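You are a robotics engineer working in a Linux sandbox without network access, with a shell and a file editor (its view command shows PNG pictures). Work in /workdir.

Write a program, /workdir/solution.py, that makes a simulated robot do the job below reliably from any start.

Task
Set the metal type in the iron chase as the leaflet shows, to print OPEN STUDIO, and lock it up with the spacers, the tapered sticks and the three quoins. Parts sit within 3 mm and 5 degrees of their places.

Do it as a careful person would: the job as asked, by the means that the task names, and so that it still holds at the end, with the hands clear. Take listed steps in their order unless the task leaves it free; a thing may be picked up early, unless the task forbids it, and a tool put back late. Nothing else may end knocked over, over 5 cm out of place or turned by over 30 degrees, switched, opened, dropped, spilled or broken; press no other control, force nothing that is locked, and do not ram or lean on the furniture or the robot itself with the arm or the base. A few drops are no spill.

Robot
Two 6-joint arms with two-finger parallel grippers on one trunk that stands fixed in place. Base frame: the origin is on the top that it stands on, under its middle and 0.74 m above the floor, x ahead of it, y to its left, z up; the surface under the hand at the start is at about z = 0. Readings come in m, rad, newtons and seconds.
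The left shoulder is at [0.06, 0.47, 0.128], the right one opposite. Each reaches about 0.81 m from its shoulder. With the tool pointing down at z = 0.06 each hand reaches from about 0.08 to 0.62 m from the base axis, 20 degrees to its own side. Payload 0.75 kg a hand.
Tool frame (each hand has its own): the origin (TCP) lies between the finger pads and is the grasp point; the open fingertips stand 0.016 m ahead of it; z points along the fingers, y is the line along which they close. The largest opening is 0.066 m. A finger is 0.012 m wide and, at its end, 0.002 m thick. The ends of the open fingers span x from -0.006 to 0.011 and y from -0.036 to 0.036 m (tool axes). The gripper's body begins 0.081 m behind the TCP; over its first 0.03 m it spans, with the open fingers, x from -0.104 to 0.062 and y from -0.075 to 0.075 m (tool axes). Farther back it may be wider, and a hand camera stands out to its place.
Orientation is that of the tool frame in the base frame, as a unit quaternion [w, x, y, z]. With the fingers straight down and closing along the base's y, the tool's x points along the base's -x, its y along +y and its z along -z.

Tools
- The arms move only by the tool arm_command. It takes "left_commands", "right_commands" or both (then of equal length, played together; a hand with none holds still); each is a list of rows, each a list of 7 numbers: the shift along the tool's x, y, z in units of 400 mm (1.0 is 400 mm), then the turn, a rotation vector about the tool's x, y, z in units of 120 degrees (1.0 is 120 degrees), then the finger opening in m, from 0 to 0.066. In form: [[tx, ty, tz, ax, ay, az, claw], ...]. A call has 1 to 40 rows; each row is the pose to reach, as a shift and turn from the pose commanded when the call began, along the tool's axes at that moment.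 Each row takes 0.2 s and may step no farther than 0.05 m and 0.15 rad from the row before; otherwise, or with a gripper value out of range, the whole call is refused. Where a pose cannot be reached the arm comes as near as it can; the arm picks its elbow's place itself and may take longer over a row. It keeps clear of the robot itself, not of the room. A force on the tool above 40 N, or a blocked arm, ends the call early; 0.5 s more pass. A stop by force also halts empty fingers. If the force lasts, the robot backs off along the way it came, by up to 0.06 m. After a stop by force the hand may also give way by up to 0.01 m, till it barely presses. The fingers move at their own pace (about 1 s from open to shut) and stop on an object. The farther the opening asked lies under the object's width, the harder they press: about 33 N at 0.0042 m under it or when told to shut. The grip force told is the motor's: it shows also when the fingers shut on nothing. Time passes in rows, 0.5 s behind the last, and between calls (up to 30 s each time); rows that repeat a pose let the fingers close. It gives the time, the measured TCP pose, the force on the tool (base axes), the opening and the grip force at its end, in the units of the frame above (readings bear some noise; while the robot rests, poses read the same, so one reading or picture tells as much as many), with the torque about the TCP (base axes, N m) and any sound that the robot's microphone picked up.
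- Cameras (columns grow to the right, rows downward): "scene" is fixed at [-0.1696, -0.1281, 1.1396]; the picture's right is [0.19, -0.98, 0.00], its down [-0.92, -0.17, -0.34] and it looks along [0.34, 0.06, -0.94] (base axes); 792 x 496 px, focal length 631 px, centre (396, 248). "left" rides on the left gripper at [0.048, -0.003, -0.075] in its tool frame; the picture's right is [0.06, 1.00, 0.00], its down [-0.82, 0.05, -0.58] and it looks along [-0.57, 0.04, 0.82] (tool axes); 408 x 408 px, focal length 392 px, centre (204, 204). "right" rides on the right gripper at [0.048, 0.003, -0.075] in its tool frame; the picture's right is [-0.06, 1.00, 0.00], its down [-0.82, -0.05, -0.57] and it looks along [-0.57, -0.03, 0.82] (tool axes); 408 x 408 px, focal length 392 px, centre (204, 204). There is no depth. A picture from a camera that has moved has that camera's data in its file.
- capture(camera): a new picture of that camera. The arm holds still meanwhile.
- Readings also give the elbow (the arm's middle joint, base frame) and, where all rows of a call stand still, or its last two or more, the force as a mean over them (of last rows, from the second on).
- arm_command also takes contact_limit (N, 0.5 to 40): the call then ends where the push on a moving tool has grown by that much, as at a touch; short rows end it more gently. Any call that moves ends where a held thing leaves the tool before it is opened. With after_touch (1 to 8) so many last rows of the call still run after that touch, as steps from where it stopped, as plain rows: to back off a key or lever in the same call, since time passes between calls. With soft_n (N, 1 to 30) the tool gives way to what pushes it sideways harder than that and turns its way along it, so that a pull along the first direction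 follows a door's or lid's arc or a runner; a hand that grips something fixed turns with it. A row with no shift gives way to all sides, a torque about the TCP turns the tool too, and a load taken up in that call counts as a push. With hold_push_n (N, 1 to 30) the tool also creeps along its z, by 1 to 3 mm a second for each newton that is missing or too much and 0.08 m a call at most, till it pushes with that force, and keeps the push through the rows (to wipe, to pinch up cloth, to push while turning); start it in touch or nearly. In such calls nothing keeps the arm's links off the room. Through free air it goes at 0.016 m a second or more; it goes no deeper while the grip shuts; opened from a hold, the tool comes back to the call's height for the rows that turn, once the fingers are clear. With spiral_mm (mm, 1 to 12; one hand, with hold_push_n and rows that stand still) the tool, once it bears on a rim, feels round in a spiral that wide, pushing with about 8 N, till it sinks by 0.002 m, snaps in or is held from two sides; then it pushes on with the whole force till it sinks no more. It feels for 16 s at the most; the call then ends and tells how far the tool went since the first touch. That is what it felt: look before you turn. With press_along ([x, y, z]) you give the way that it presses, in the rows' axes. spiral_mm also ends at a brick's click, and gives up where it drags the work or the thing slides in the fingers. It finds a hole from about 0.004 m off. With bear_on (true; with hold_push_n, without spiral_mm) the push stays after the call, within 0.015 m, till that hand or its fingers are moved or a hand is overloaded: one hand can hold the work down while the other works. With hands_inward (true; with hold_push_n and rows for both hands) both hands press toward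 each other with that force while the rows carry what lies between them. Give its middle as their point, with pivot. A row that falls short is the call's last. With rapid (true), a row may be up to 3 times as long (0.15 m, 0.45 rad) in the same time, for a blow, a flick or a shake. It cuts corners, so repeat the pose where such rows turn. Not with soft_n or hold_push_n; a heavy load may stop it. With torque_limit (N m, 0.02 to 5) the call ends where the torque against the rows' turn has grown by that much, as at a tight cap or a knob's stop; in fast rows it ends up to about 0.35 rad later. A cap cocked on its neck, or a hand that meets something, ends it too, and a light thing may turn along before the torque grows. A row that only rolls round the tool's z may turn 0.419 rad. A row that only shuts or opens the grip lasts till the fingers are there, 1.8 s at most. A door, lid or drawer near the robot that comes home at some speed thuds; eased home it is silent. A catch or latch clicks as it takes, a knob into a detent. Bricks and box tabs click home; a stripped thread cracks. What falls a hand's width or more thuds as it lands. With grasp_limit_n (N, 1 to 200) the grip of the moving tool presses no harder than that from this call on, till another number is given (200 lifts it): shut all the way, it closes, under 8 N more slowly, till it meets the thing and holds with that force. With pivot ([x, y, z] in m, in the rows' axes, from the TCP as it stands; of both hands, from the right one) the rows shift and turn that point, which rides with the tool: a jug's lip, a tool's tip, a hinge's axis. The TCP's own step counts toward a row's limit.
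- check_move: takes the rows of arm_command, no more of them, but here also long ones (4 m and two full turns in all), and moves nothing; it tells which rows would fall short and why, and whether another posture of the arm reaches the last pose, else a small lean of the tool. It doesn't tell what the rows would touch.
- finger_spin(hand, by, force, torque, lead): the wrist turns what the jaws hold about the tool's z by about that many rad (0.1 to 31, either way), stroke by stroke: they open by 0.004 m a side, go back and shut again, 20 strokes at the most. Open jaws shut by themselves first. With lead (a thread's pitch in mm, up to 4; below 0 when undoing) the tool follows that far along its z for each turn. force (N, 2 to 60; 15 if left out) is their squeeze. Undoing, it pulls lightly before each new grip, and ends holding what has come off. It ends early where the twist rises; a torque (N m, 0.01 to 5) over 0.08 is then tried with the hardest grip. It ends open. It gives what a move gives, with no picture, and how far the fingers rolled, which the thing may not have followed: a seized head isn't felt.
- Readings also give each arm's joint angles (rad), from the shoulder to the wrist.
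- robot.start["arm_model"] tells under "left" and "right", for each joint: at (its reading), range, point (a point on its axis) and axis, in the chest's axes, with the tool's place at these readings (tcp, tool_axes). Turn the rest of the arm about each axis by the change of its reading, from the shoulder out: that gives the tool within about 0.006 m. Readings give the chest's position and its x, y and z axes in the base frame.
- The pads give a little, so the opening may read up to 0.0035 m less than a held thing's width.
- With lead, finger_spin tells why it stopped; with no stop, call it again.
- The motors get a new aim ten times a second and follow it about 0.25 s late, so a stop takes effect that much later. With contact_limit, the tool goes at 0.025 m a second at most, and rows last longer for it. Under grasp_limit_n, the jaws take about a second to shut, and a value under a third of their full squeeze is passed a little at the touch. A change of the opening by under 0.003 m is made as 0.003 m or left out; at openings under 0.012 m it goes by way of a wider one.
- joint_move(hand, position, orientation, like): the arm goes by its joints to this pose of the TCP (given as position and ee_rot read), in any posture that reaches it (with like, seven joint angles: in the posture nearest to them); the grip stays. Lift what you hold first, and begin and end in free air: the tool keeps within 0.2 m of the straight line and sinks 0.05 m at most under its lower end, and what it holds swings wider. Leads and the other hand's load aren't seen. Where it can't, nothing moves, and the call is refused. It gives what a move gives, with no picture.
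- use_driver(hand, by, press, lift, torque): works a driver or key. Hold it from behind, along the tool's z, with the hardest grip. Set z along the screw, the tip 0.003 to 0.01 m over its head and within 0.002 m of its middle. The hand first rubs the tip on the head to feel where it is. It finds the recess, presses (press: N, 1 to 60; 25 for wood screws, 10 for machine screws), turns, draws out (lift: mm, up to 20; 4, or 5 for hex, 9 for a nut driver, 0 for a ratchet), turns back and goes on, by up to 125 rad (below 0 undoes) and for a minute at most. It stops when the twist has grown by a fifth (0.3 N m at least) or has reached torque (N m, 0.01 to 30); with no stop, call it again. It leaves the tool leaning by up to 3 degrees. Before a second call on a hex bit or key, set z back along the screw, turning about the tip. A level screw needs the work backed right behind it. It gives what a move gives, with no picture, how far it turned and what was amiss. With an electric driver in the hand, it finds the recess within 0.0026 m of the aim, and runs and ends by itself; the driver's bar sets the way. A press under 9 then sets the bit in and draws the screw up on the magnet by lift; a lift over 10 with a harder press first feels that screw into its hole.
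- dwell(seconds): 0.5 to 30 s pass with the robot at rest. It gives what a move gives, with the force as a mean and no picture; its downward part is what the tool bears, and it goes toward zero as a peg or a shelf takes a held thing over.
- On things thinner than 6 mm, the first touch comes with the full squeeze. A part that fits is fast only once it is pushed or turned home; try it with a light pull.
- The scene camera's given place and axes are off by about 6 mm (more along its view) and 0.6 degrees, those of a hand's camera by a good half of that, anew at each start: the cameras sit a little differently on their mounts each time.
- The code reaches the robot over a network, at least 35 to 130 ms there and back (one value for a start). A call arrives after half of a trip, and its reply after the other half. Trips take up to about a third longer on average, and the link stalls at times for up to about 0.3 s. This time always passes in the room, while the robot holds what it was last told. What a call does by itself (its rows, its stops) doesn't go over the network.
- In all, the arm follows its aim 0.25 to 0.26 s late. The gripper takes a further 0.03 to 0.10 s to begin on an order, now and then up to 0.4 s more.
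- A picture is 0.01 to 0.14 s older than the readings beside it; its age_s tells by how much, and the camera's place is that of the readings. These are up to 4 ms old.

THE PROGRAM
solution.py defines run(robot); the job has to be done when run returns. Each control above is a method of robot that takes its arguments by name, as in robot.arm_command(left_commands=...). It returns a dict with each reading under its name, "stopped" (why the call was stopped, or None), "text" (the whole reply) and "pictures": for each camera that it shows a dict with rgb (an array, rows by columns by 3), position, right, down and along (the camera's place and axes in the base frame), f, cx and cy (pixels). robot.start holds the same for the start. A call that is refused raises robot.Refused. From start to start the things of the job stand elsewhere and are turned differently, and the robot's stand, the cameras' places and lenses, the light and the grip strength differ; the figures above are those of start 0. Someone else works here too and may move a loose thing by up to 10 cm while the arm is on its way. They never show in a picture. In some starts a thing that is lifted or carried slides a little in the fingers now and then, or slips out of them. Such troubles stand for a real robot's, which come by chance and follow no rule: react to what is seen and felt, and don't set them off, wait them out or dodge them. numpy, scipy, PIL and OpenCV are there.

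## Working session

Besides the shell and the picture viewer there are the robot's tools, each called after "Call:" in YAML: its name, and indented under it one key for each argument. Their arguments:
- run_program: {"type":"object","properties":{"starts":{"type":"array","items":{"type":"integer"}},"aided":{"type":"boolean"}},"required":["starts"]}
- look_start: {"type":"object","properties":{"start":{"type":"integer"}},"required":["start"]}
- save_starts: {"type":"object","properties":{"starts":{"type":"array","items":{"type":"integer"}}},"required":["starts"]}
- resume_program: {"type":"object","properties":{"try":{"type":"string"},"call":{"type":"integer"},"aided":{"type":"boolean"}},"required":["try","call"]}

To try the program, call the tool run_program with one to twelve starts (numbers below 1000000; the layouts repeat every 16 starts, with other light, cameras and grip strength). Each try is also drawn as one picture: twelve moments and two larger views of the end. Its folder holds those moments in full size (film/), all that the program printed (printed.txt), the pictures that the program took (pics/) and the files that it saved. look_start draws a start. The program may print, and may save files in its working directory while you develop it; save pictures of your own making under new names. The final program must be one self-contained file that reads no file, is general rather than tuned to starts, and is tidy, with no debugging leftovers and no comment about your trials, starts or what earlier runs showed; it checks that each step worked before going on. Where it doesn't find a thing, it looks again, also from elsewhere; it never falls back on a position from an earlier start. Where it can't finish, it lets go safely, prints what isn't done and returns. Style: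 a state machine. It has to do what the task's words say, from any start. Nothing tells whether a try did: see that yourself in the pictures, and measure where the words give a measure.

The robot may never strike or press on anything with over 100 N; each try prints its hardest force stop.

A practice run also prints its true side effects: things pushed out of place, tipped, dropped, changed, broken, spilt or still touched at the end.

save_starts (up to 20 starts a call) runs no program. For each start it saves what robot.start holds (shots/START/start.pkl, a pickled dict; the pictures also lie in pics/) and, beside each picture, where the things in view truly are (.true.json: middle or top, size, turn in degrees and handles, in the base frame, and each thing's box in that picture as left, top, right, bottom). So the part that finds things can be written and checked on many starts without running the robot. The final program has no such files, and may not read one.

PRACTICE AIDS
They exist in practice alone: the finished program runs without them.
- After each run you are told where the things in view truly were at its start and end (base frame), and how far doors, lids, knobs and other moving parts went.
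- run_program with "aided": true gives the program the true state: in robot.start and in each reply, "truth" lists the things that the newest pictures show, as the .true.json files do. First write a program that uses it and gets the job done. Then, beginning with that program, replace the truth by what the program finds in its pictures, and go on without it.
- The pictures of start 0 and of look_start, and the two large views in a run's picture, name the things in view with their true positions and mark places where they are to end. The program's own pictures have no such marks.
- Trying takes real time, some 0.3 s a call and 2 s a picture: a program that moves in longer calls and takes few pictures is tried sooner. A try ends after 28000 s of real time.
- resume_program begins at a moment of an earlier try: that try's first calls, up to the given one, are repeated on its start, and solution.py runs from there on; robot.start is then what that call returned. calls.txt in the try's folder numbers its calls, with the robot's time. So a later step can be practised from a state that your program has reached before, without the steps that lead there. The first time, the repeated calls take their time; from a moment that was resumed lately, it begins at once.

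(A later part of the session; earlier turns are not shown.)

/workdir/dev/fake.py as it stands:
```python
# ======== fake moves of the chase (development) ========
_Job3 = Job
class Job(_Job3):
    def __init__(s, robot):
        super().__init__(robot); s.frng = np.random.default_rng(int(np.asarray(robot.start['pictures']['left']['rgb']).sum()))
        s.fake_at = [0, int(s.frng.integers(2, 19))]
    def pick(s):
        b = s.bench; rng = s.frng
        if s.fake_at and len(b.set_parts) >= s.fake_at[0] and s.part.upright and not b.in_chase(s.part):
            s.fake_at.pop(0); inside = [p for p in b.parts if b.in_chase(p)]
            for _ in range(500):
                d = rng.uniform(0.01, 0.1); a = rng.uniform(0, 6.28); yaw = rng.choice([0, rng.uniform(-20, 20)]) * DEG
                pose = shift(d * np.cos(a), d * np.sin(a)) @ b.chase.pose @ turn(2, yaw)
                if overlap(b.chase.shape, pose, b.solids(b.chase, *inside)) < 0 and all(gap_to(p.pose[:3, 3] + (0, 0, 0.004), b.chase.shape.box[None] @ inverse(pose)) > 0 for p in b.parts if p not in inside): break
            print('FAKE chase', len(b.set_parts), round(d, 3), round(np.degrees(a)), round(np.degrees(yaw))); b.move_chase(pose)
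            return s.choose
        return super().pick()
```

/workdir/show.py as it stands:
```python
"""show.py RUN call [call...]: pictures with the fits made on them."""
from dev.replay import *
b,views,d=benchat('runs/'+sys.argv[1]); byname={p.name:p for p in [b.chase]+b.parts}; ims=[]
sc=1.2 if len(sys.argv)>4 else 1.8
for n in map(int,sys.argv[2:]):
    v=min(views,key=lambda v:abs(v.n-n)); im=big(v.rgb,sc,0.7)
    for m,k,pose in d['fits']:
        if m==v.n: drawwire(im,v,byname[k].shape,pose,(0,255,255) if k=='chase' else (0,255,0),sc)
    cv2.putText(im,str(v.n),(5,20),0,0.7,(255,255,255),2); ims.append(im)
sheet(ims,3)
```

Call:
run_program:
  starts: [34,41,42,43,44,45,46,87]

```text
start 34: the program ran to its end; ended at 1069 s after 615 calls; force stops 0; side effects: none; picture: runs/034_start34/film.png
truly, at the start (base frame, m): iron chase middle [0.353, -0.05, 0.012], turned -80.0 degrees; short spacer bar middle [0.205, -0.313, 0.008], turned 32.0 degrees; long spacer bar middle [0.334, -0.294, 0.008], turned -94.0 degrees; star block middle [0.329, 0.277, 0.012], turned 105.0 degrees; letter n block middle [0.348, 0.137, 0.012], turned 62.0 degrees; letter e block middle [0.129, 0.313, 0.012], turned -137.0 degrees; letter p block middle [0.185, -0.133, 0.012], turned -175.0 degrees; letter o block middle [0.223, 0.143, 0.012], turned -67.0 degrees; star block middle [0.429, 0.271, 0.012], turned 90.0 degrees; letter o block middle [0.151, 0.219, 0.012], turned -127.0 degrees; letter i block middle [0.1, 0.008, 0.012], turned -165.0 degrees; letter d block middle [0.296, 0.343, 0.012], turned 125.0 degrees; letter u block middle [0.457, 0.337, 0.012], turned 14.0 degrees; letter s block middle [0.349, 0.215, 0.012], turned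 35.0 degrees; thin spacer strip middle [0.507, -0.22, 0.008], turned 7.0 degrees; long tapered stick middle [0.02, -0.243, 0.008], turned -109.0 degrees
truly, at the end (base frame, m): iron chase middle [0.353, -0.05, 0.012], turned -80.0 degrees; short spacer bar middle [0.358, 0.049, 0.016], turned 100.0 degrees; long spacer bar middle [0.417, -0.025, 0.016], turned -80.0 degrees; star block middle [0.329, 0.277, 0.012], turned 105.0 degrees; letter n block middle [0.382, 0.007, 0.02], turned 99.0 degrees; letter e block middle [0.386, -0.019, 0.02], turned -81.0 degrees; letter p block middle [0.39, -0.043, 0.02], turned -81.0 degrees; letter o block middle [0.335, -0.008, 0.023], turned 153.0 degrees; star block middle [0.377, 0.033, 0.02], turned -80.0 degrees; letter o block middle [0.151, 0.219, 0.012], turned -127.0 degrees; letter i block middle [0.1, 0.008, 0.012], turned -165.0 degrees; letter d block middle [0.296, 0.343, 0.012], turned 125.0 degrees; letter u block middle [0.457, 0.337, 0.012], turned 14.0 degrees; letter t block middle [0.401, 0.46, 0.012], turned 153.0 degrees; letter s block middle [0.349, 0.215, 0.012], turned 35.0 degrees; thin spacer strip middle [0.507, -0.22, 0.008], turned 7.0 degrees
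FAKE chase 0 0.017 152 0
Trouble: the short spacer met something on its way down.
FAKE chase 6 0.023 14 -13
Trouble: forced drop of the O block.
Trouble: the O block is not where it was.
Trouble: the O block is not where it was.
Trouble: the O block is not where it was.
Trouble: the O block is not where it was.
Trouble: the O block is not where it was.
Trouble: the O block is not where it was.
Trouble: the O block is not where it was.
Trouble: the O block was not gripped.
Trouble: the O block was not gripped.
Not done: O block, star block, thin strip, O block, I block, D block, U block, T block, S block, short stick, long stick, green quoin, red quoin, blue quoin.
real 663 s, cpu 136 s, done 6

start 41: the program ran to its end; ended at 1533 s after 923 calls; force stops 0; side effects: none; picture: runs/034_start41/film.png
truly, at the start (base frame, m): iron chase middle [0.232, -0.071, 0.012], turned -5.0 degrees; short spacer bar middle [0.396, -0.362, 0.008], turned 178.0 degrees; long spacer bar middle [0.09, -0.269, 0.008], turned 96.0 degrees; star block middle [0.391, 0.178, 0.012], turned -146.0 degrees; letter n block middle [0.142, 0.093, 0.012], turned -158.0 degrees; letter e block middle [0.305, 0.292, 0.012], turned -50.0 degrees; letter p block middle [0.438, 0.341, 0.012], turned -92.0 degrees; letter o block middle [0.223, 0.383, 0.012], turned 98.0 degrees; star block middle [0.087, 0.141, 0.012], turned -21.0 degrees; letter o block middle [0.279, 0.225, 0.012], turned 88.0 degrees; letter i block middle [0.456, 0.11, 0.012], turned 40.0 degrees; letter d block middle [0.225, 0.121, 0.012], turned 134.0 degrees; letter u block middle [0.333, 0.396, 0.012], turned 60.0 degrees; letter t block middle [0.32, 0.147, 0.012], turned -50.0 degrees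; letter s block middle [0.457, 0.224, 0.012], turned -107.0 degrees; thin spacer strip middle [0.203, -0.243, 0.008], turned -143.0 degrees
truly, at the end (base frame, m): iron chase middle [0.232, -0.071, 0.012], turned -5.0 degrees; short spacer bar middle [0.138, -0.04, 0.016], turned -5.0 degrees; long spacer bar middle [0.225, -0.002, 0.016], turned 175.0 degrees; star block middle [0.287, -0.037, 0.02], turned -5.0 degrees; letter n block middle [0.185, -0.028, 0.02], turned 175.0 degrees; letter e block middle [0.211, -0.03, 0.02], turned -5.0 degrees; letter p block middle [0.235, -0.032, 0.02], turned -5.0 degrees; letter o block middle [0.158, -0.075, 0.02], turned -5.0 degrees; star block middle [0.159, -0.025, 0.02], turned 175.0 degrees; letter o block middle [0.261, -0.035, 0.02], turned 175.0 degrees; letter i block middle [0.18, -0.078, 0.02], turned -5.0 degrees; letter d block middle [0.201, -0.079, 0.02], turned -5.0 degrees; letter u block middle [0.228, -0.082, 0.02], turned -5.0 degrees; letter t block middle [0.255, -0.085, 0.02], turned -5.0 degrees; letter s block middle [0.28, -0.087, 0.02], turned -5.0 degrees; thin spacer strip middle [0.22, -0.056, 0.016], turned -5.0 degrees
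FAKE chase 0 0.023 310 17
Trouble: the chase is not where it was.
Trouble: the long spacer is not where it was.
FAKE chase 8 0.037 208 1
Trouble: the chase is not where it was.
Trouble: forced drop of the T block.
Trouble: forced drop of the short stick.
Trouble: forced drop of the red quoin.
The forme is set and locked up.
real 920 s, cpu 147 s, done 20

start 42: the program ran to its end; ended at 1917 s after 1127 calls; force stops 0; side effects: none; picture: runs/034_start42/film.png
truly, at the start (base frame, m): iron chase middle [0.285, -0.02, 0.012], turned -90.0 degrees; short spacer bar middle [0.406, -0.193, 0.008], turned 86.0 degrees; long spacer bar middle [0.427, -0.054, 0.008], turned 95.0 degrees; star block middle [0.143, 0.122, 0.012], turned 54.0 degrees; letter n block middle [0.45, 0.131, 0.012], turned -88.0 degrees; letter e block middle [0.076, 0.239, 0.012], turned 47.0 degrees; letter p block middle [0.18, 0.346, 0.012], turned 41.0 degrees; letter o block middle [0.087, -0.024, 0.012], turned 102.0 degrees; star block middle [0.303, 0.375, 0.012], turned -120.0 degrees; letter o block middle [0.307, 0.437, 0.012], turned 96.0 degrees; letter i block middle [0.369, 0.172, 0.012], turned -125.0 degrees; letter d block middle [0.589, 0.283, 0.012], turned -103.0 degrees; letter u block middle [0.038, 0.32, 0.012], turned -8.0 degrees; letter t block middle [0.215, 0.164, 0.012], turned -175.0 degrees; letter s block middle [0.37, 0.253, 0.012], turned 134.0 degrees; thin spacer strip middle [0.061, -0.132, 0.008], turned -142.0 degrees
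truly, at the end (base frame, m): iron chase middle [0.285, -0.02, 0.012], turned -90.0 degrees; short spacer bar middle [0.307, 0.076, 0.016], turned 90.0 degrees; long spacer bar middle [0.353, -0.007, 0.016], turned 90.0 degrees; star block middle [0.324, -0.072, 0.02], turned 90.0 degrees; letter n block middle [0.324, 0.031, 0.02], turned 90.0 degrees; letter e block middle [0.324, 0.004, 0.02], turned -90.0 degrees; letter p block middle [0.324, -0.019, 0.02], turned -90.0 degrees; letter o block middle [0.324, -0.046, 0.02], turned -90.0 degrees; star block middle [0.324, 0.057, 0.02], turned -90.0 degrees; letter o block middle [0.273, 0.053, 0.02], turned -90.0 degrees; letter i block middle [0.273, 0.031, 0.02], turned -90.0 degrees; letter d block middle [0.274, 0.01, 0.02], turned -90.0 degrees; letter u block middle [0.274, -0.017, 0.02], turned -90.0 degrees; letter t block middle [0.274, -0.044, 0.02], turned -90.0 degrees; letter s block middle [0.274, -0.07, 0.02], turned -90.0 degrees; thin spacer strip middle [0.299, -0.007, 0.016], turned -90.0 degrees
FAKE chase 0 0.024 271 -5
Trouble: the chase is not where it was.
Trouble: forced drop of the long spacer.
Trouble: forced drop of the thin strip.
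FAKE chase 13 0.099 182 -15
Trouble: the chase is not where it was.
Trouble: the T block did not come down on the bare table.
Trouble: the chase is nowhere to be seen.
Trouble: forced drop of the red quoin.
The forme is set and locked up.
real 1051 s, cpu 172 s, done 20

start 43: the program ran to its end; ended at 1634 s after 980 calls; force stops 0; side effects: none; picture: runs/034_start43/film.png
truly, at the start (base frame, m): iron chase middle [0.203, -0.047, 0.012], turned 67.0 degrees; long spacer bar middle [0.502, -0.375, 0.008], turned 72.0 degrees; star block middle [0.083, 0.136, 0.012], turned 2.0 degrees; letter n block middle [0.38, 0.396, 0.012], turned -30.0 degrees; letter e block middle [0.251, 0.303, 0.012], turned 125.0 degrees; letter p block middle [0.387, 0.157, 0.012], turned 46.0 degrees; letter o block middle [0.304, 0.152, 0.012], turned -176.0 degrees; star block middle [0.044, 0.297, 0.012], turned 64.0 degrees; letter o block middle [0.142, 0.167, 0.012], turned -168.0 degrees; letter i block middle [0.223, 0.156, 0.012], turned -54.0 degrees; letter d block middle [0.464, 0.126, 0.012], turned 159.0 degrees; letter u block middle [0.361, 0.227, 0.012], turned 54.0 degrees; letter t block middle [0.401, 0.091, 0.012], turned 136.0 degrees; letter s block middle [0.159, 0.323, 0.012], turned -157.0 degrees; thin spacer strip middle [0.179, -0.278, 0.008], turned -123.0 degrees; long tapered stick middle [0.336, -0.311, 0.008], turned 4.0 degrees
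truly, at the end (base frame, m): iron chase middle [0.203, -0.047, 0.012], turned 67.0 degrees; short spacer bar middle [0.145, -0.127, 0.016], turned 67.0 degrees; long spacer bar middle [0.135, -0.033, 0.016], turned -113.0 degrees; star block middle [0.137, -0.103, 0.02], turned -113.0 degrees; letter n block middle [0.148, -0.079, 0.02], turned 67.0 degrees; letter e block middle [0.158, -0.055, 0.02], turned 67.0 degrees; letter p block middle [0.167, -0.033, 0.02], turned 67.0 degrees; letter o block middle [0.177, -0.008, 0.02], turned 67.0 degrees; star block middle [0.187, 0.015, 0.02], turned 67.0 degrees; letter o block middle [0.185, -0.119, 0.02], turned 67.0 degrees; letter i block middle [0.194, -0.099, 0.02], turned 67.0 degrees; letter d block middle [0.202, -0.08, 0.02], turned 67.0 degrees; letter u block middle [0.213, -0.054, 0.02], turned 67.0 degrees; letter t block middle [0.223, -0.029, 0.02], turned 67.0 degrees; letter s block middle [0.233, -0.006, 0.02], turned 67.0 degrees; thin spacer strip middle [0.185, -0.054, 0.016], turned -113.0 degrees
FAKE chase 0 0.021 144 0
Trouble: the short spacer met something on its way down.
Trouble: forced drop of the N block.
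Trouble: forced drop of the star block.
Trouble: forced drop of the thin strip.
Trouble: forced drop of the I block.
Trouble: forced drop of the U block.
FAKE chase 16 0.066 120 0
Trouble: the chase is not where it was.
Trouble: the long stick did not come down on the bare table.
Trouble: the chase is nowhere to be seen.
Trouble: no room to push the long stick.
Trouble: no room to push the long stick.
Trouble: the long stick does not go home.
Trouble: no room to push the long stick.
Trouble: no room to push the long stick.
Not done: long stick, green quoin, red quoin, blue quoin.
real 985 s, cpu 200 s, done 16

start 44: the program ran to its end; ended at 1716 s after 1000 calls; force stops 0; side effects: none; picture: runs/034_start44/film.png
truly, at the start (base frame, m): iron chase middle [0.284, -0.003, 0.012], turned -90.0 degrees; short spacer bar middle [0.365, -0.207, 0.008], turned -94.0 degrees; long spacer bar middle [0.093, -0.18, 0.008], turned -162.0 degrees; star block middle [0.419, 0.365, 0.012], turned 10.0 degrees; letter n block middle [0.076, 0.106, 0.012], turned -118.0 degrees; letter e block middle [0.282, 0.172, 0.012], turned -134.0 degrees; letter p block middle [0.363, 0.231, 0.012], turned -64.0 degrees; letter o block middle [0.193, 0.174, 0.012], turned -35.0 degrees; star block middle [0.482, 0.248, 0.012], turned 49.0 degrees; letter o block middle [0.276, 0.292, 0.012], turned -146.0 degrees; letter i block middle [0.203, 0.328, 0.012], turned -37.0 degrees; letter d block middle [0.417, 0.041, 0.012], turned 45.0 degrees; letter u block middle [0.155, -0.07, 0.012], turned -88.0 degrees; letter t block middle [0.436, 0.169, 0.012], turned 55.0 degrees; thin spacer strip middle [0.232, -0.264, 0.008], turned 6.0 degrees; long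 tapered stick middle [0.25, -0.329, 0.008], turned -4.0 degrees
truly, at the end (base frame, m): iron chase middle [0.284, -0.003, 0.012], turned -90.0 degrees; short spacer bar middle [0.306, 0.093, 0.016], turned -90.0 degrees; long spacer bar middle [0.352, 0.01, 0.016], turned -90.0 degrees; star block middle [0.323, 0.074, 0.02], turned -90.0 degrees; letter n block middle [0.323, 0.048, 0.02], turned -90.0 degrees; letter e block middle [0.323, 0.021, 0.02], turned -90.0 degrees; letter p block middle [0.323, -0.002, 0.02], turned -90.0 degrees; letter o block middle [0.273, 0.07, 0.02], turned 90.0 degrees; star block middle [0.323, -0.055, 0.02], turned -90.0 degrees; letter o block middle [0.323, -0.029, 0.02], turned -90.0 degrees; letter i block middle [0.273, 0.048, 0.02], turned 90.0 degrees; letter d block middle [0.273, 0.027, 0.02], turned -90.0 degrees; letter u block middle [0.273, -0.001, 0.02], turned -90.0 degrees; letter t block middle [0.273, -0.028, 0.02], turned -90.0 degrees; letter s block middle [0.273, -0.053, 0.02], turned -90.0 degrees; thin spacer strip middle [0.298, 0.01, 0.016], turned 90.0 degrees
FAKE chase 0 0.01 243 -6
Trouble: the chase is not where it was.
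Trouble: forced drop of the star block.
Trouble: forced drop of the N block.
FAKE chase 5 0.026 302 0
Trouble: the chase is not where it was.
Trouble: forced drop of the O block.
Trouble: the left hand was stopped on its way: stopped in row 5 (left hand): the held thing left the tool; the commanded pose is now the measured one.
Trouble: forced drop of the S block.
Trouble: forced drop of the long stick.
Trouble: forced drop of the red quoin.
Trouble: the left hand was stopped as it rose: stopped in row 5 (left hand): the held thing left the tool; the commanded pose is now the measured one.
Trouble: forced drop of the blue quoin.
The forme is set and locked up.
real 1020 s, cpu 191 s, done 20

start 45: the program ran to its end; ended at 2084 s after 1066 calls; force stops 0; side effects: none; picture: runs/034_start45/film.png
truly, at the start (base frame, m): iron chase middle [0.279, -0.025, 0.012], turned -90.0 degrees; short spacer bar middle [0.432, -0.219, 0.008], turned 88.0 degrees; long spacer bar middle [0.232, -0.227, 0.008], turned 20.0 degrees; star block middle [0.153, 0.111, 0.012], turned -18.0 degrees; letter n block middle [0.315, 0.159, 0.012], turned 117.0 degrees; letter e block middle [0.466, 0.072, 0.012], turned 78.0 degrees; letter p block middle [0.494, 0.21, 0.012], turned 94.0 degrees; letter o block middle [0.123, -0.01, 0.012], turned -68.0 degrees; star block middle [0.164, 0.176, 0.012], turned 166.0 degrees; letter o block middle [0.037, 0.289, 0.012], turned -107.0 degrees; letter i block middle [0.382, 0.443, 0.012], turned 136.0 degrees; letter d block middle [0.406, -0.04, 0.012], turned -91.0 degrees; letter u block middle [0.248, 0.278, 0.012], turned -130.0 degrees; letter t block middle [0.244, 0.196, 0.012], turned 170.0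 degrees; letter s block middle [0.316, 0.425, 0.012], turned 102.0 degrees; thin spacer strip middle [0.263, -0.283, 0.008], turned -2.0 degrees
truly, at the end (base frame, m): iron chase middle [0.279, -0.025, 0.012], turned -90.0 degrees; short spacer bar middle [0.302, 0.071, 0.016], turned -90.0 degrees; long spacer bar middle [0.347, -0.013, 0.016], turned 90.0 degrees; star block middle [0.313, 0.049, 0.02], turned 90.0 degrees; letter n block middle [0.311, 0.022, 0.02], turned 89.0 degrees; letter e block middle [0.466, 0.072, 0.012], turned 78.0 degrees; letter p block middle [0.494, 0.21, 0.012], turned 94.0 degrees; letter o block middle [0.123, -0.01, 0.012], turned -68.0 degrees; star block middle [0.164, 0.176, 0.012], turned 166.0 degrees; letter o block middle [0.037, 0.289, 0.012], turned -107.0 degrees; letter i block middle [0.382, 0.443, 0.012], turned 136.0 degrees; letter d block middle [0.406, -0.04, 0.012], turned -91.0 degrees; letter u block middle [0.248, 0.278, 0.012], turned -130.0 degrees; letter t block middle [0.244, 0.196, 0.012], turned 170.0 degrees; letter s block middle [0.316, 0.425, 0.012], turned 102.0 degrees; thin spacer strip middle [0.263, -0.283, 0.008], turned -2.0 degrees
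FAKE chase 0 0.03 141 0
Trouble: forced drop of the short spacer.
FAKE chase 2 0.01 198 0
Trouble: the chase is not where it was.
Trouble: the short spacer was hemmed in.
Trouble: the short spacer was hemmed in.
Trouble: the short spacer was hemmed in.
Trouble: the short spacer was not gripped.
Trouble: the short spacer was hemmed in.
Trouble: the short spacer was not gripped.
Trouble: the long spacer was not gripped.
Trouble: the long spacer was not gripped.
Trouble: the long spacer was not gripped.
Trouble: the long spacer was not gripped.
Trouble: the long spacer was not gripped.
Trouble: the long spacer was not gripped.
Trouble: the long spacer was not gripped.
Trouble: the long spacer was not gripped.
Not done: long spacer, star block, N block, E block, P block, O block, star block, thin strip, O block, I block, D block, U block, T block, S block, short stick, long stick, green quoin, red quoin, blue quoin.
real 1437 s, cpu 489 s, done 1

start 46: the program ran to its end; ended at 1286 s after 783 calls; force stops 0; side effects: none; picture: runs/034_start46/film.png
truly, at the start (base frame, m): iron chase middle [0.285, -0.07, 0.012], turned -90.0 degrees; short spacer bar middle [0.072, -0.13, 0.008], turned -58.0 degrees; long spacer bar middle [0.323, -0.266, 0.008], turned -159.0 degrees; star block middle [0.141, 0.328, 0.012], turned -148.0 degrees; letter n block middle [0.306, 0.412, 0.012], turned -129.0 degrees; letter e block middle [0.447, -0.071, 0.012], turned 69.0 degrees; letter p block middle [0.113, 0.03, 0.012], turned 7.0 degrees; letter o block middle [0.057, 0.333, 0.012], turned 13.0 degrees; star block middle [0.391, 0.218, 0.012], turned 97.0 degrees; letter o block middle [0.303, 0.308, 0.012], turned -128.0 degrees; letter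 i block middle [0.386, 0.126, 0.012], turned -114.0 degrees; letter d block middle [0.208, 0.247, 0.012], turned 60.0 degrees; letter u block middle [0.403, 0.304, 0.012], turned -31.0 degrees; letter t block middle [0.42, 0.08, 0.012], turned 95.0 degrees; letter s block middle [0.098, 0.128, 0.012], turned -19.0 degrees; thin spacer strip middle [0.537, -0.395, 0.008], turned -70.0 degrees
truly, at the end (base frame, m): iron chase middle [0.285, -0.07, 0.012], turned -90.0 degrees; short spacer bar middle [0.307, 0.026, 0.016], turned -90.0 degrees; long spacer bar middle [0.353, -0.057, 0.016], turned -90.0 degrees; star block middle [0.324, -0.122, 0.02], turned -90.0 degrees; letter n block middle [0.324, -0.019, 0.02], turned -90.0 degrees; letter e block middle [0.324, -0.046, 0.02], turned -90.0 degrees; letter p block middle [0.324, -0.07, 0.02], turned -90.0 degrees; letter o block middle [0.324, -0.096, 0.02], turned 90.0 degrees; star block middle [0.324, 0.007, 0.02], turned 90.0 degrees; letter o block middle [0.273, -0.002, 0.02], turned -90.0 degrees; letter i block middle [0.273, -0.024, 0.02], turned -90.0 degrees; letter d block middle [0.273, -0.045, 0.02], turned -90.0 degrees; letter u block middle [0.258, 0.036, 0.038], turned -92.0 degrees; letter t block middle [0.42, 0.08, 0.012], turned 95.0 degrees; letter s block middle [0.098, 0.128, 0.012], turned -19.0 degrees; thin spacer strip middle [0.299, -0.057, 0.016], turned 90.0 degrees
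FAKE chase 0 0.012 63 0
Trouble: forced drop of the short spacer.
Trouble: the short spacer is not where it was.
Trouble: forced drop of the long spacer.
Trouble: forced drop of the star block.
FAKE chase 12 0.072 280 9
Trouble: the U block did not come down on the bare table.
Trouble: no room to push the O block.
Trouble: no room to push the O block.
Trouble: the O block does not go home.
Trouble: no room to push the O block.
Trouble: no room to push the O block.
Trouble: the O block does not go home.
Trouble: no room to push the O block.
Trouble: no room to push the O block.
Not done: O block, I block, D block, U block, T block, S block, short stick, long stick, green quoin, red quoin, blue quoin.
real 774 s, cpu 148 s, done 9

start 87: the program ran to its end; ended at 1989 s after 1219 calls; force stops 0; side effects: none; picture: runs/034_start87/film.png
truly, at the start (base frame, m): iron chase middle [0.334, -0.015, 0.012], turned -9.0 degrees; short spacer bar middle [0.224, -0.496, 0.008], turned -97.0 degrees; long spacer bar middle [0.203, -0.19, 0.008], turned 165.0 degrees; star block middle [0.122, 0.148, 0.012], turned -109.0 degrees; letter n block middle [0.263, 0.44, 0.012], turned 10.0 degrees; letter e block middle [0.149, 0.072, 0.012], turned 67.0 degrees; letter p block middle [0.424, 0.357, 0.012], turned 0.0 degrees; letter o block middle [0.012, 0.146, 0.012], turned -70.0 degrees; star block middle [0.265, 0.374, 0.012], turned 140.0 degrees; letter o block middle [0.122, 0.351, 0.012], turned -71.0 degrees; letter i block middle [0.343, 0.381, 0.012], turned 128.0 degrees; letter d block middle [0.466, 0.295, 0.012], turned -86.0 degrees; letter u block middle [0.18, 0.25, 0.012], turned -171.0 degrees; letter t block middle [0.399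, 0.14, 0.012], turned 135.0 degrees; letter s block middle [0.414, 0.223, 0.012], turned 24.0 degrees; thin spacer strip middle [0.265, -0.273, 0.008], turned -18.0 degrees
truly, at the end (base frame, m): iron chase middle [0.334, -0.015, 0.012], turned -9.0 degrees; short spacer bar middle [0.243, 0.023, 0.016], turned 171.0 degrees; long spacer bar middle [0.332, 0.055, 0.016], turned -9.0 degrees; star block middle [0.391, 0.015, 0.02], turned -9.0 degrees; letter n block middle [0.29, 0.032, 0.02], turned 171.0 degrees; letter e block middle [0.316, 0.027, 0.02], turned -9.0 degrees; letter p block middle [0.34, 0.023, 0.02], turned -9.0 degrees; letter o block middle [0.26, -0.014, 0.02], turned 171.0 degrees; star block middle [0.265, 0.036, 0.02], turned -9.0 degrees; letter o block middle [0.366, 0.019, 0.02], turned 171.0 degrees; letter i block middle [0.282, -0.018, 0.02], turned -9.0 degrees; letter d block middle [0.303, -0.021, 0.02], turned -9.0 degrees; letter u block middle [0.33, -0.026, 0.02], turned -9.0 degrees; letter t block middle [0.356, -0.03, 0.02], turned -9.0 degrees; letter s block middle [0.382, -0.034, 0.02], turned -9.0 degrees; thin spacer strip middle [0.323, 0.001, 0.016], turned 171.0 degrees
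FAKE chase 0 0.044 164 0
Trouble: the chase is not where it was.
Trouble: the short spacer did not come down on the bare table.
Trouble: the chase is nowhere to be seen.
Trouble: forced drop of the star block.
FAKE chase 4 0.029 339 -10
Trouble: forced drop of the E block.
Trouble: forced drop of the D block.
Trouble: forced drop of the short stick.
Trouble: forced drop of the blue quoin.
Trouble: the blue quoin met something on its way down.
Trouble: the blue quoin lies the other way round.
The forme is set and locked up.
real 1144 s, cpu 207 s, done 20
```

```bash
cd /workdir; awk '/FAKE chase 6/{f=1} f' runs/034_start34/log.txt | grep -av "flip" | cut -c1-150 | head -60
```

```text
416 PRINT FAKE chase 6 0.023 14 -13
416 plan O block right cost2.6 w42 lean30 
418 O block s0.80 n43 d[-0.2  0.3  0. ][-0.  -0.  -0.2] 0.9961
427 grip r miss[ 1.  -0.  -1.7] F[-2.4 -6.7  1.6] w41.6 0.042
432 FORCED O block at [ 22.  -41.4]
432 PRINT Trouble: forced drop of the O block.
445 locate O block [(2, 32, 0.72), (0, 31, 0.7), (0, 8, 0.41), (2, 8, 0.41), (4, 4, 0.46), (4, 1, 0.4)]
445 chase s0.11 n387 d[ 1.4 -3.4  0.2][0.  0.  0.8]
445 O block s0.70 n100 d[-0. -0.  0.][0. 0. 0.] 1
455 found chase 0.8244
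455 plan O block left cost5.2 w23 lean90 MEET[280. -80. 100.] take w42 angle90 gap7.9
460 O block s0.44 n32 d[ 0.4  0.  -0.3][-0.   0.3 -0. ] 0.9998
460 PRINT Trouble: the O block is not where it was.
467 chase s0.88 n358 d[ 0.1 -0.2  0.9][-0.   0.4 -0.1]
467 short spacer s0.87 n42 d[-0.3 -0.1  0. ][ 0. -0. -0.] 0.9988
467 star block s0.73 n95 d[ 0.3 -0.   0. ][-0.  0.  0.] 0.9683
467 N block s0.70 n124 d[0.4 0.1 0. ][ 0.  -0.  -0.3] 0.9949
467 E block s0.84 n91 d[0.1 0.4 0. ][-0.   0.  -0.4] 0.9975
467 P block s0.81 n79 d[0.1 0.8 0. ][-0.   0.  -0.3] 0.9993
467 O block s0.54 n92 d[-0.5 -0.  -0.2][ 0. -0.  0.] 1
467 plan O block right cost5.2 w23 lean90 MEET[340. -80. 100.] take w42 angle90 gap7.9
472 O block s0.41 n31 d[0.6 0.  0. ][ 0.   0.6 -0. ] 0.9999
472 PRINT Trouble: the O block is not where it was.
483 chase s0.83 n437 d[0.1 0.2 0.2][0.  0.1 0. ]
483 short spacer s0.81 n55 d[-0.1 -0.3 -0. ][-0.  -0.   0.2] 0.9975
483 long spacer s0.86 n14 d[-0.9  1.2 -0. ][-0.  0.  0.] 0.8398
483 star block s0.81 n98 d[ 0.2 -0.1  0. ][-0.   0.  -0.1] 0.9488
483 N block s0.72 n130 d[0.1 0.  0. ][ 0.   0.  -0.8] 0.9996
483 E block s0.69 n127 d[-0.1 -0.   0. ][-0.  0. -1.] 0.998
483 P block s0.65 n111 d[0.  0.4 0. ][ 0.   0.  -0.2] 0.9996
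483 O block s0.54 n95 d[ 0.2 -0.   0.2][0.  0.4 0. ] 1
483 plan O block left cost5.2 w23 lean90 MEET[280.   0. 100.] take w42 angle90 gap7.9
485 O block s0.47 n35 d[-0.1  0.  -0.2][-0.   0.3  0. ] 0.9999
485 PRINT Trouble: the O block is not where it was.
495 chase s0.84 n421 d[0.3 0.3 0.3][ 0.1  0.2 -0. ]
495 short spacer s0.82 n49 d[-0.   0.3 -0. ][-0.  -0.  -0.3] 0.9992
495 star block s0.81 n103 d[ 0.1 -0.3  0. ][0.  0.  0.1] 0.9243
495 N block s0.76 n147 d[ 0.1 -0.1  0. ][ 0.   0.  -0.7] 0.9997
495 E block s0.77 n131 d[-0.2  0.2  0. ][ 0.   0.  -0.8] 0.9998
495 P block s0.73 n68 d[0.  0.6 0. ][ 0.  -0.  -0.6] 1
495 O block s0.67 n96 d[ 0.1 -0.   0.1][ 0.  -0.2  0. ] 1
495 plan O block right cost4.9 w23 lean90 MEET[280.   0. 100.] take w42 angle90 gap8.9
497 O block s0.42 n32 d[-0.3  0.   0. ][-0.   0.5  0. ] 0.9998
497 PRINT Trouble: the O block is not where it was.
507 chase s0.85 n455 d[-0.2  0.   0.4][-0.1  0.   0.1]
507 short spacer s0.85 n47 d[-0.2 -0.6 -0. ][ 0.  -0.   0.3] 0.9984
507 long spacer s0.90 n45 d[-0.8  0.  -0. ][ 0.  -0.  -0.3] 0.9975
507 star block s0.76 n94 d[ 0.1 -0.1  0. ][-0.   0.   0.1] 0.9423
507 N block s0.72 n141 d[0.  0.1 0. ][ 0.   0.  -0.5] 0.9987
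507 E block s0.73 n138 d[-0.1  0.2  0. ][-0.   0.  -0.9] 0.9969
507 P block s0.69 n123 d[-0.   0.7  0. ][-0.   0.  -0.6] 0.9954
507 O block s0.79 n79 d[-0.3 -0.  -0.1][-0.   0.7 -0. ] 1
507 plan O block left cost5.2 w23 lean90 MEET[280.  80. 100.] take w42 angle90 gap8.7
510 O block s0.47 n28 d[-0.4  0.  -0. ][ 0.  -0.3  0. ] 1
510 PRINT Trouble: the O block is not where it was.
520 chase s0.84 n422 d[0.1 0.1 0.3][ 0.1  0.2 -0.1]
520 short spacer s0.79 n47 d[-0.2  0.3 -0. ][-0.  -0.  -0.1] 0.999
520 star block s0.78 n100 d[ 0.2 -0.4  0. ][0.  0.  0.1] 0.9599
520 N block s0.75 n148 d[ 0.1 -0.1  0. ][-0.   0.  -0.3] 0.9996
520 E block s0.74 n131 d[-0.2  0.1  0. ][ 0.  0. -1.] 0.9998
```

```bash
cd /workdir && awk '/FAKE chase 2/{f=1} f' runs/034_start45/log.txt | grep -av "flip" | cut -c1-150 | head -40; echo ======;  grep -av "flip\|found" runs/034_start45/log.txt | cut -c1-150 | sed -n '3,45p'
```

```text
226 PRINT FAKE chase 2 0.01 198 0
226 plan star block left cost0.7 w42 lean0 
231 star block s0.89 n38 d[ 0.1 -0.1 -0. ][0. 0. 0.] 0.7519
234 grip l miss[ 0.8 -0.3  0.3] F[-0.2 -0.5  7.5] w41.4 0.042
237 held s0.78 n29 d[ 0.  -0.3  0. ][-0.7 -0.  -0. ] l miss[ 0.6 -1.9  0.9] F[-5.2  8.6 -3.3] w41.4
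237 chase s0.47 n30 d[-1.8 -3.6  0.3][0.1 0.  0.3]
237 room 3.5 2.743e-18
240 over l miss[-0.6  0.6  0.1] F[-4.6  7.1 -1.9] w41.4
241 down l miss[-0.7  0.6 -0.7] F[ 0.4 -1.2  1.2] w41.4
246 chase s0.43 n62 d[-4.4 -3.5  0.2][ 0.1 -0.  -0.2]
246 star block s0.93 n33 d[-0.3 -1.3  0. ][0. 0. 0.] 0.768
246 offset mean[ 9.7 -1.3] max[ 9.7 -1.3]
246 push 0 left cost1.0 lean5 face[14.1  1.3  1.4] way[14.2 -1.3]
252 behind l miss[ 1.6 -0.5  0.2] F[ 0.4 -0.4  2.6] w0.0
253 pushed l miss[0.8 0.4 0.2] F[-3.4  6.5 -0.2] w0.0 -4.203
257 chase s0.46 n72 d[ 1.8 -3.3 -0.1][ 0.1 -0.  -0.2]
257 star block s0.91 n33 d[-4.6 -1.3 -0. ][-0. -0.  0.] 0.9993
257 offset mean[-4.6 -1.3] max[-4.6 -1.3]
257 plan N block left cost0.7 w42 lean0 
260 N block s0.88 n53 d[-0.1  0.1  0. ][ 0.   0.  -0.2] 0.9894
264 grip l miss[ 0.7 -0.7  1.9] F[0.5 0.4 5.7] w41.4 0.042
267 held s0.64 n36 d[ 0.  -0.2  0.9][0.8 0.2 0.3] l miss[ 0.1 -1.3  0.6] F[-6.5  9.4 -3.4] w41.4
267 chase s0.46 n28 d[-2.8 -2.5 -0.1][-0.  0.  0.]
267 room 3.5 2.743e-18
269 over l miss[-0.1  0.2  1.5] F[-5.4 10.2 -3.8] w41.4
270 down l miss[ 0.5 -0.6  1.4] F[ 0.6 -1.   0.7] w41.4
275 chase s0.45 n40 d[-4.  -2.8 -0.2][-0.1 -0.  -0. ]
275 N block s0.87 n50 d[ 1.  -1.5 -0. ][-0.  0. -0.] 0.9969
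275 offset mean[11.  -1.5] max[11.  -1.5]
275 push 0 left cost1.0 lean5 face[15.4  1.5  1.5] way[15.5 -1.6]
278 behind l miss[ 0.9 -0.5 -0.1] F[0.3 0.  3.2] w0.0
279 pushed l miss[ 2.6  1.6 -1. ] F[-5.6  8.  -0.1] w0.0 -2.404
283 chase s0.31 n85 d[ 1.7 -3.3  0.2][ 0.  -0.1 -0.1]
283 PRINT Trouble: the chase is not where it was.
293 chase s0.39 n289 d[-3.7 -2.7 -0.1][-0.   0.  -0.1]
293 short spacer s0.79 n59 d[-9.  -3.6 -0. ][-0.   0.   0.1] 0.9973
293 long spacer s0.34 n44 d[-0.8 -2.2 -0. ][ 0.  -0.   1.3] 0.5037
293 star block s0.88 n115 d[-4.5 -1.3 -0. ][-0.   0.  -0.1] 0.9941
293 N block s0.84 n154 d[-2.3 -0.   0. ][-0.   0.  -0.5] 0.9977
293 locate long spacer [(3, 21, 0.85), (1, 21, 0.84), (3, 17, 0.85), (1, 16, 0.85), (1, 13, 0.78)]
======
131 plan short spacer right cost2.1 w17 lean20 
131 PRINT FAKE chase 0 0.03 141 0
131 plan short spacer right cost3.3 w17 lean30 
136 short spacer s0.85 n14 d[-0.4 -0.   0. ][-0. -0. -0.] 0.9882
139 grip r miss[1.  0.7 0.8] F[-0.3  1.9  4.8] w16.5 0.017
144 FORCED short spacer at [-50.1 -32.5]
144 PRINT Trouble: forced drop of the short spacer.
153 locate short spacer [(5, 25, 0.83), (5, 25, 0.84), (4, 21, 0.85), (4, 20, 0.84), (0, 1, 0.41), (2, 0, 0.39)]
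153 chase s0.16 n161 d[-1.6  4.  -0.1][ 0.1 -0.   0.7]
153 short spacer s0.85 n55 d[ 0.1 -0.  -0. ][-0. -0. -0.] 0.9994
167 plan short spacer left cost0.7 w17 lean0 
172 short spacer s0.82 n12 d[-0.1  0.1  0. ][-0.  -0.  -0.1] 0.999
175 grip l miss[-0.  -0.4  1.1] F[-2.2  3.6  4.3] w16.5 0.017
179 held s0.85 n9 d[ 0.  0. -0.][-0.  -0.1 -0.1] l miss[ 0.8 -1.   2.8] F[  6.5 -11.9  -3.9] w16.5
179 chase s0.56 n2 d[-0.  -0.3 -0. ][ 0.  0. -0.]
179 room 3.5 9.714e-19
182 over l miss[-0.3 -0.1  2.1] F[  6.2 -10.5  -5. ] w16.5
183 down l miss[ 0.5 -1.4  0.2] F[0.9 0.3 1.4] w16.5
188 chase s0.90 n35 d[ 0.2 -0.4  0. ][-0.   0.  -0.3]
188 short spacer s0.87 n23 d[-0.4 -0.2  0. ][0.  0.  0.1] 0.9923
188 offset mean[-0.4  9.8] max[-0.4  9.9]
188 push 1 left cost1.2 lean14 face[13.9 -0.4  3.5] way[-0.4 14.3]
192 behind l miss[ 0.   0.1 -0.1] F[ 0.3 -0.9  2.5] w0.0
193 pushed l miss[ 3.4  5.9 -2.1] F[  6.9 -17.   -1.5] w0.0 0.897
197 chase s0.92 n38 d[-0.1  0.4  0.1][0.1 0.  0.3]
197 short spacer s0.86 n18 d[-0.5 -0.8 -0. ][ 0.  -0.  -0.1] 0.9914
197 offset mean[-0.4 -0.8] max[-0.4 -0.8]
197 plan long spacer right cost0.7 w17 lean0 
201 long spacer s0.85 n11 d[-0.1 -0.   0. ][-0.  0. -0.] 0.9826
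204 grip r miss[0.6 0.5 0.8] F[0.9 1.4 6.6] w16.5 0.017
207 held s0.80 n9 d[ 0.1 -0.1  0.1][-0.2 -0.1 -0.1] r miss[0.6 0.7 3.4] F[ -6.3 -10.3  -3. ] w16.5
207 chase s0.60 n15 d[ 0.1 -0.7  0.1][-0.  -0.   0.1]
207 room 3.5 -1.528e-18
212 over r miss[1.4 0.4 1.3] F[ 8.1 13.3 -4.4] w16.5
213 down r miss[1.  1.8 0.5] F[0.5 0.  0.3] w16.5
218 chase s0.89 n56 d[-0.5  0.1 -0. ][ 0.  -0.   0.1]
218 long spacer s0.84 n24 d[-0.7  0.7 -0. ][ 0.   0.  -0.2] 0.9999
218 offset mean[10.3  0.7] max[10.5  0.8]
218 push 0 right cost1.7 lean14 face[14.3 -0.7  3.6] way[14.8  0.7]
221 behind r miss[0.8 0.5 0.3] F[-0.6  0.9  2.6] w0.0
222 pushed r miss[ 5.8 -2.8  1.3] F[ -7.8 -10.4  -0.3] w0.0 0.8368
226 chase s0.91 n62 d[ 0.3  0.4 -0.2][-0.   0.1 -0.3]
226 long spacer s0.89 n24 d[-0.8  0.8 -0. ][-0.   0.   0.3] 0.9997
```

```bash
cd /workdir && awk '/FAKE chase 6/{f=1} f' runs/034_start34/log.txt | grep -a "O block\|grip" | cut -c1-150 | tail -22; python3 show.py 034_start34 439 442 445 460 472 485
```

```text
510 PRINT Trouble: the O block is not where it was.
520 O block s0.67 n96 d[ 0.2 -0.   0.1][ 0.  -0.6  0. ] 1
520 plan O block right cost5.2 w23 lean90 MEET[280.   0. 100.] take w42 angle90 gap8.7
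522 O block s0.31 n19 d[-0.3  0.  -0.2][ 0.   0.1 -0. ] 1
522 PRINT Trouble: the O block is not where it was.
532 O block s0.81 n76 d[ 0.3 -0.   0.1][ 0. -0.  0.] 1
532 plan O block left cost6.2 w23 lean90 MEET[280.   0. 100.] take w42 angle90 gap7.3
534 O block s0.41 n27 d[ 0.7 -0.   0.2][ 0.   0.3 -0. ] 0.9999
534 PRINT Trouble: the O block is not where it was.
541 O block s0.49 n90 d[-0.6 -0.  -0.4][ 0.  0. -0.] 1
541 locate O block [(2, 14, 0.51), (0, 12, 0.49), (2, 12, 0.45), (0, 12, 0.45), (4, 7, 0.52), (4, 7, 0.51)]
567 locate O block [(3, 2, 0.5), (4, 2, 0.52), (2, 2, 0.5), (0, 2, 0.5), (1, 2, 0.49), (5, 0, 0.33)]
579 locate O block [(0, 9, 0.64), (2, 9, 0.63), (2, -1, 0.33), (0, -4, 0.32)]
579 plan O block right cost8.2 w42 lean120 MEET[340. -80. 130.] take w29 angle118 gap10.7
585 O block s0.55 n9 d[ 3.1  0.3 -0.8][-0.1  0.4 -0. ] 0.9827
589 grip r miss[ 0.3 -0.5  1.4] F[ -8.6 -11.2  -0.1] w0.0 0.042
590 PRINT Trouble: the O block was not gripped.
600 plan O block right cost10.1 w42 lean130 MEET[340. -80. 130.] take w29 angle127 gap10.5
605 O block s0.51 n8 d[-3.1 -0.9 -4.5][ 0.8 -6.5  0.7] 0.9047
610 grip r miss[1.5 0.1 0.1] F[10.7 16.  -3. ] w0.0 0.042
611 PRINT Trouble: the O block was not gripped.
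615 PRINT Not done: O block, star block, thin strip, O block, I block, D block, U block, T block, S block, short stick, long stick, green quoin, red q
```

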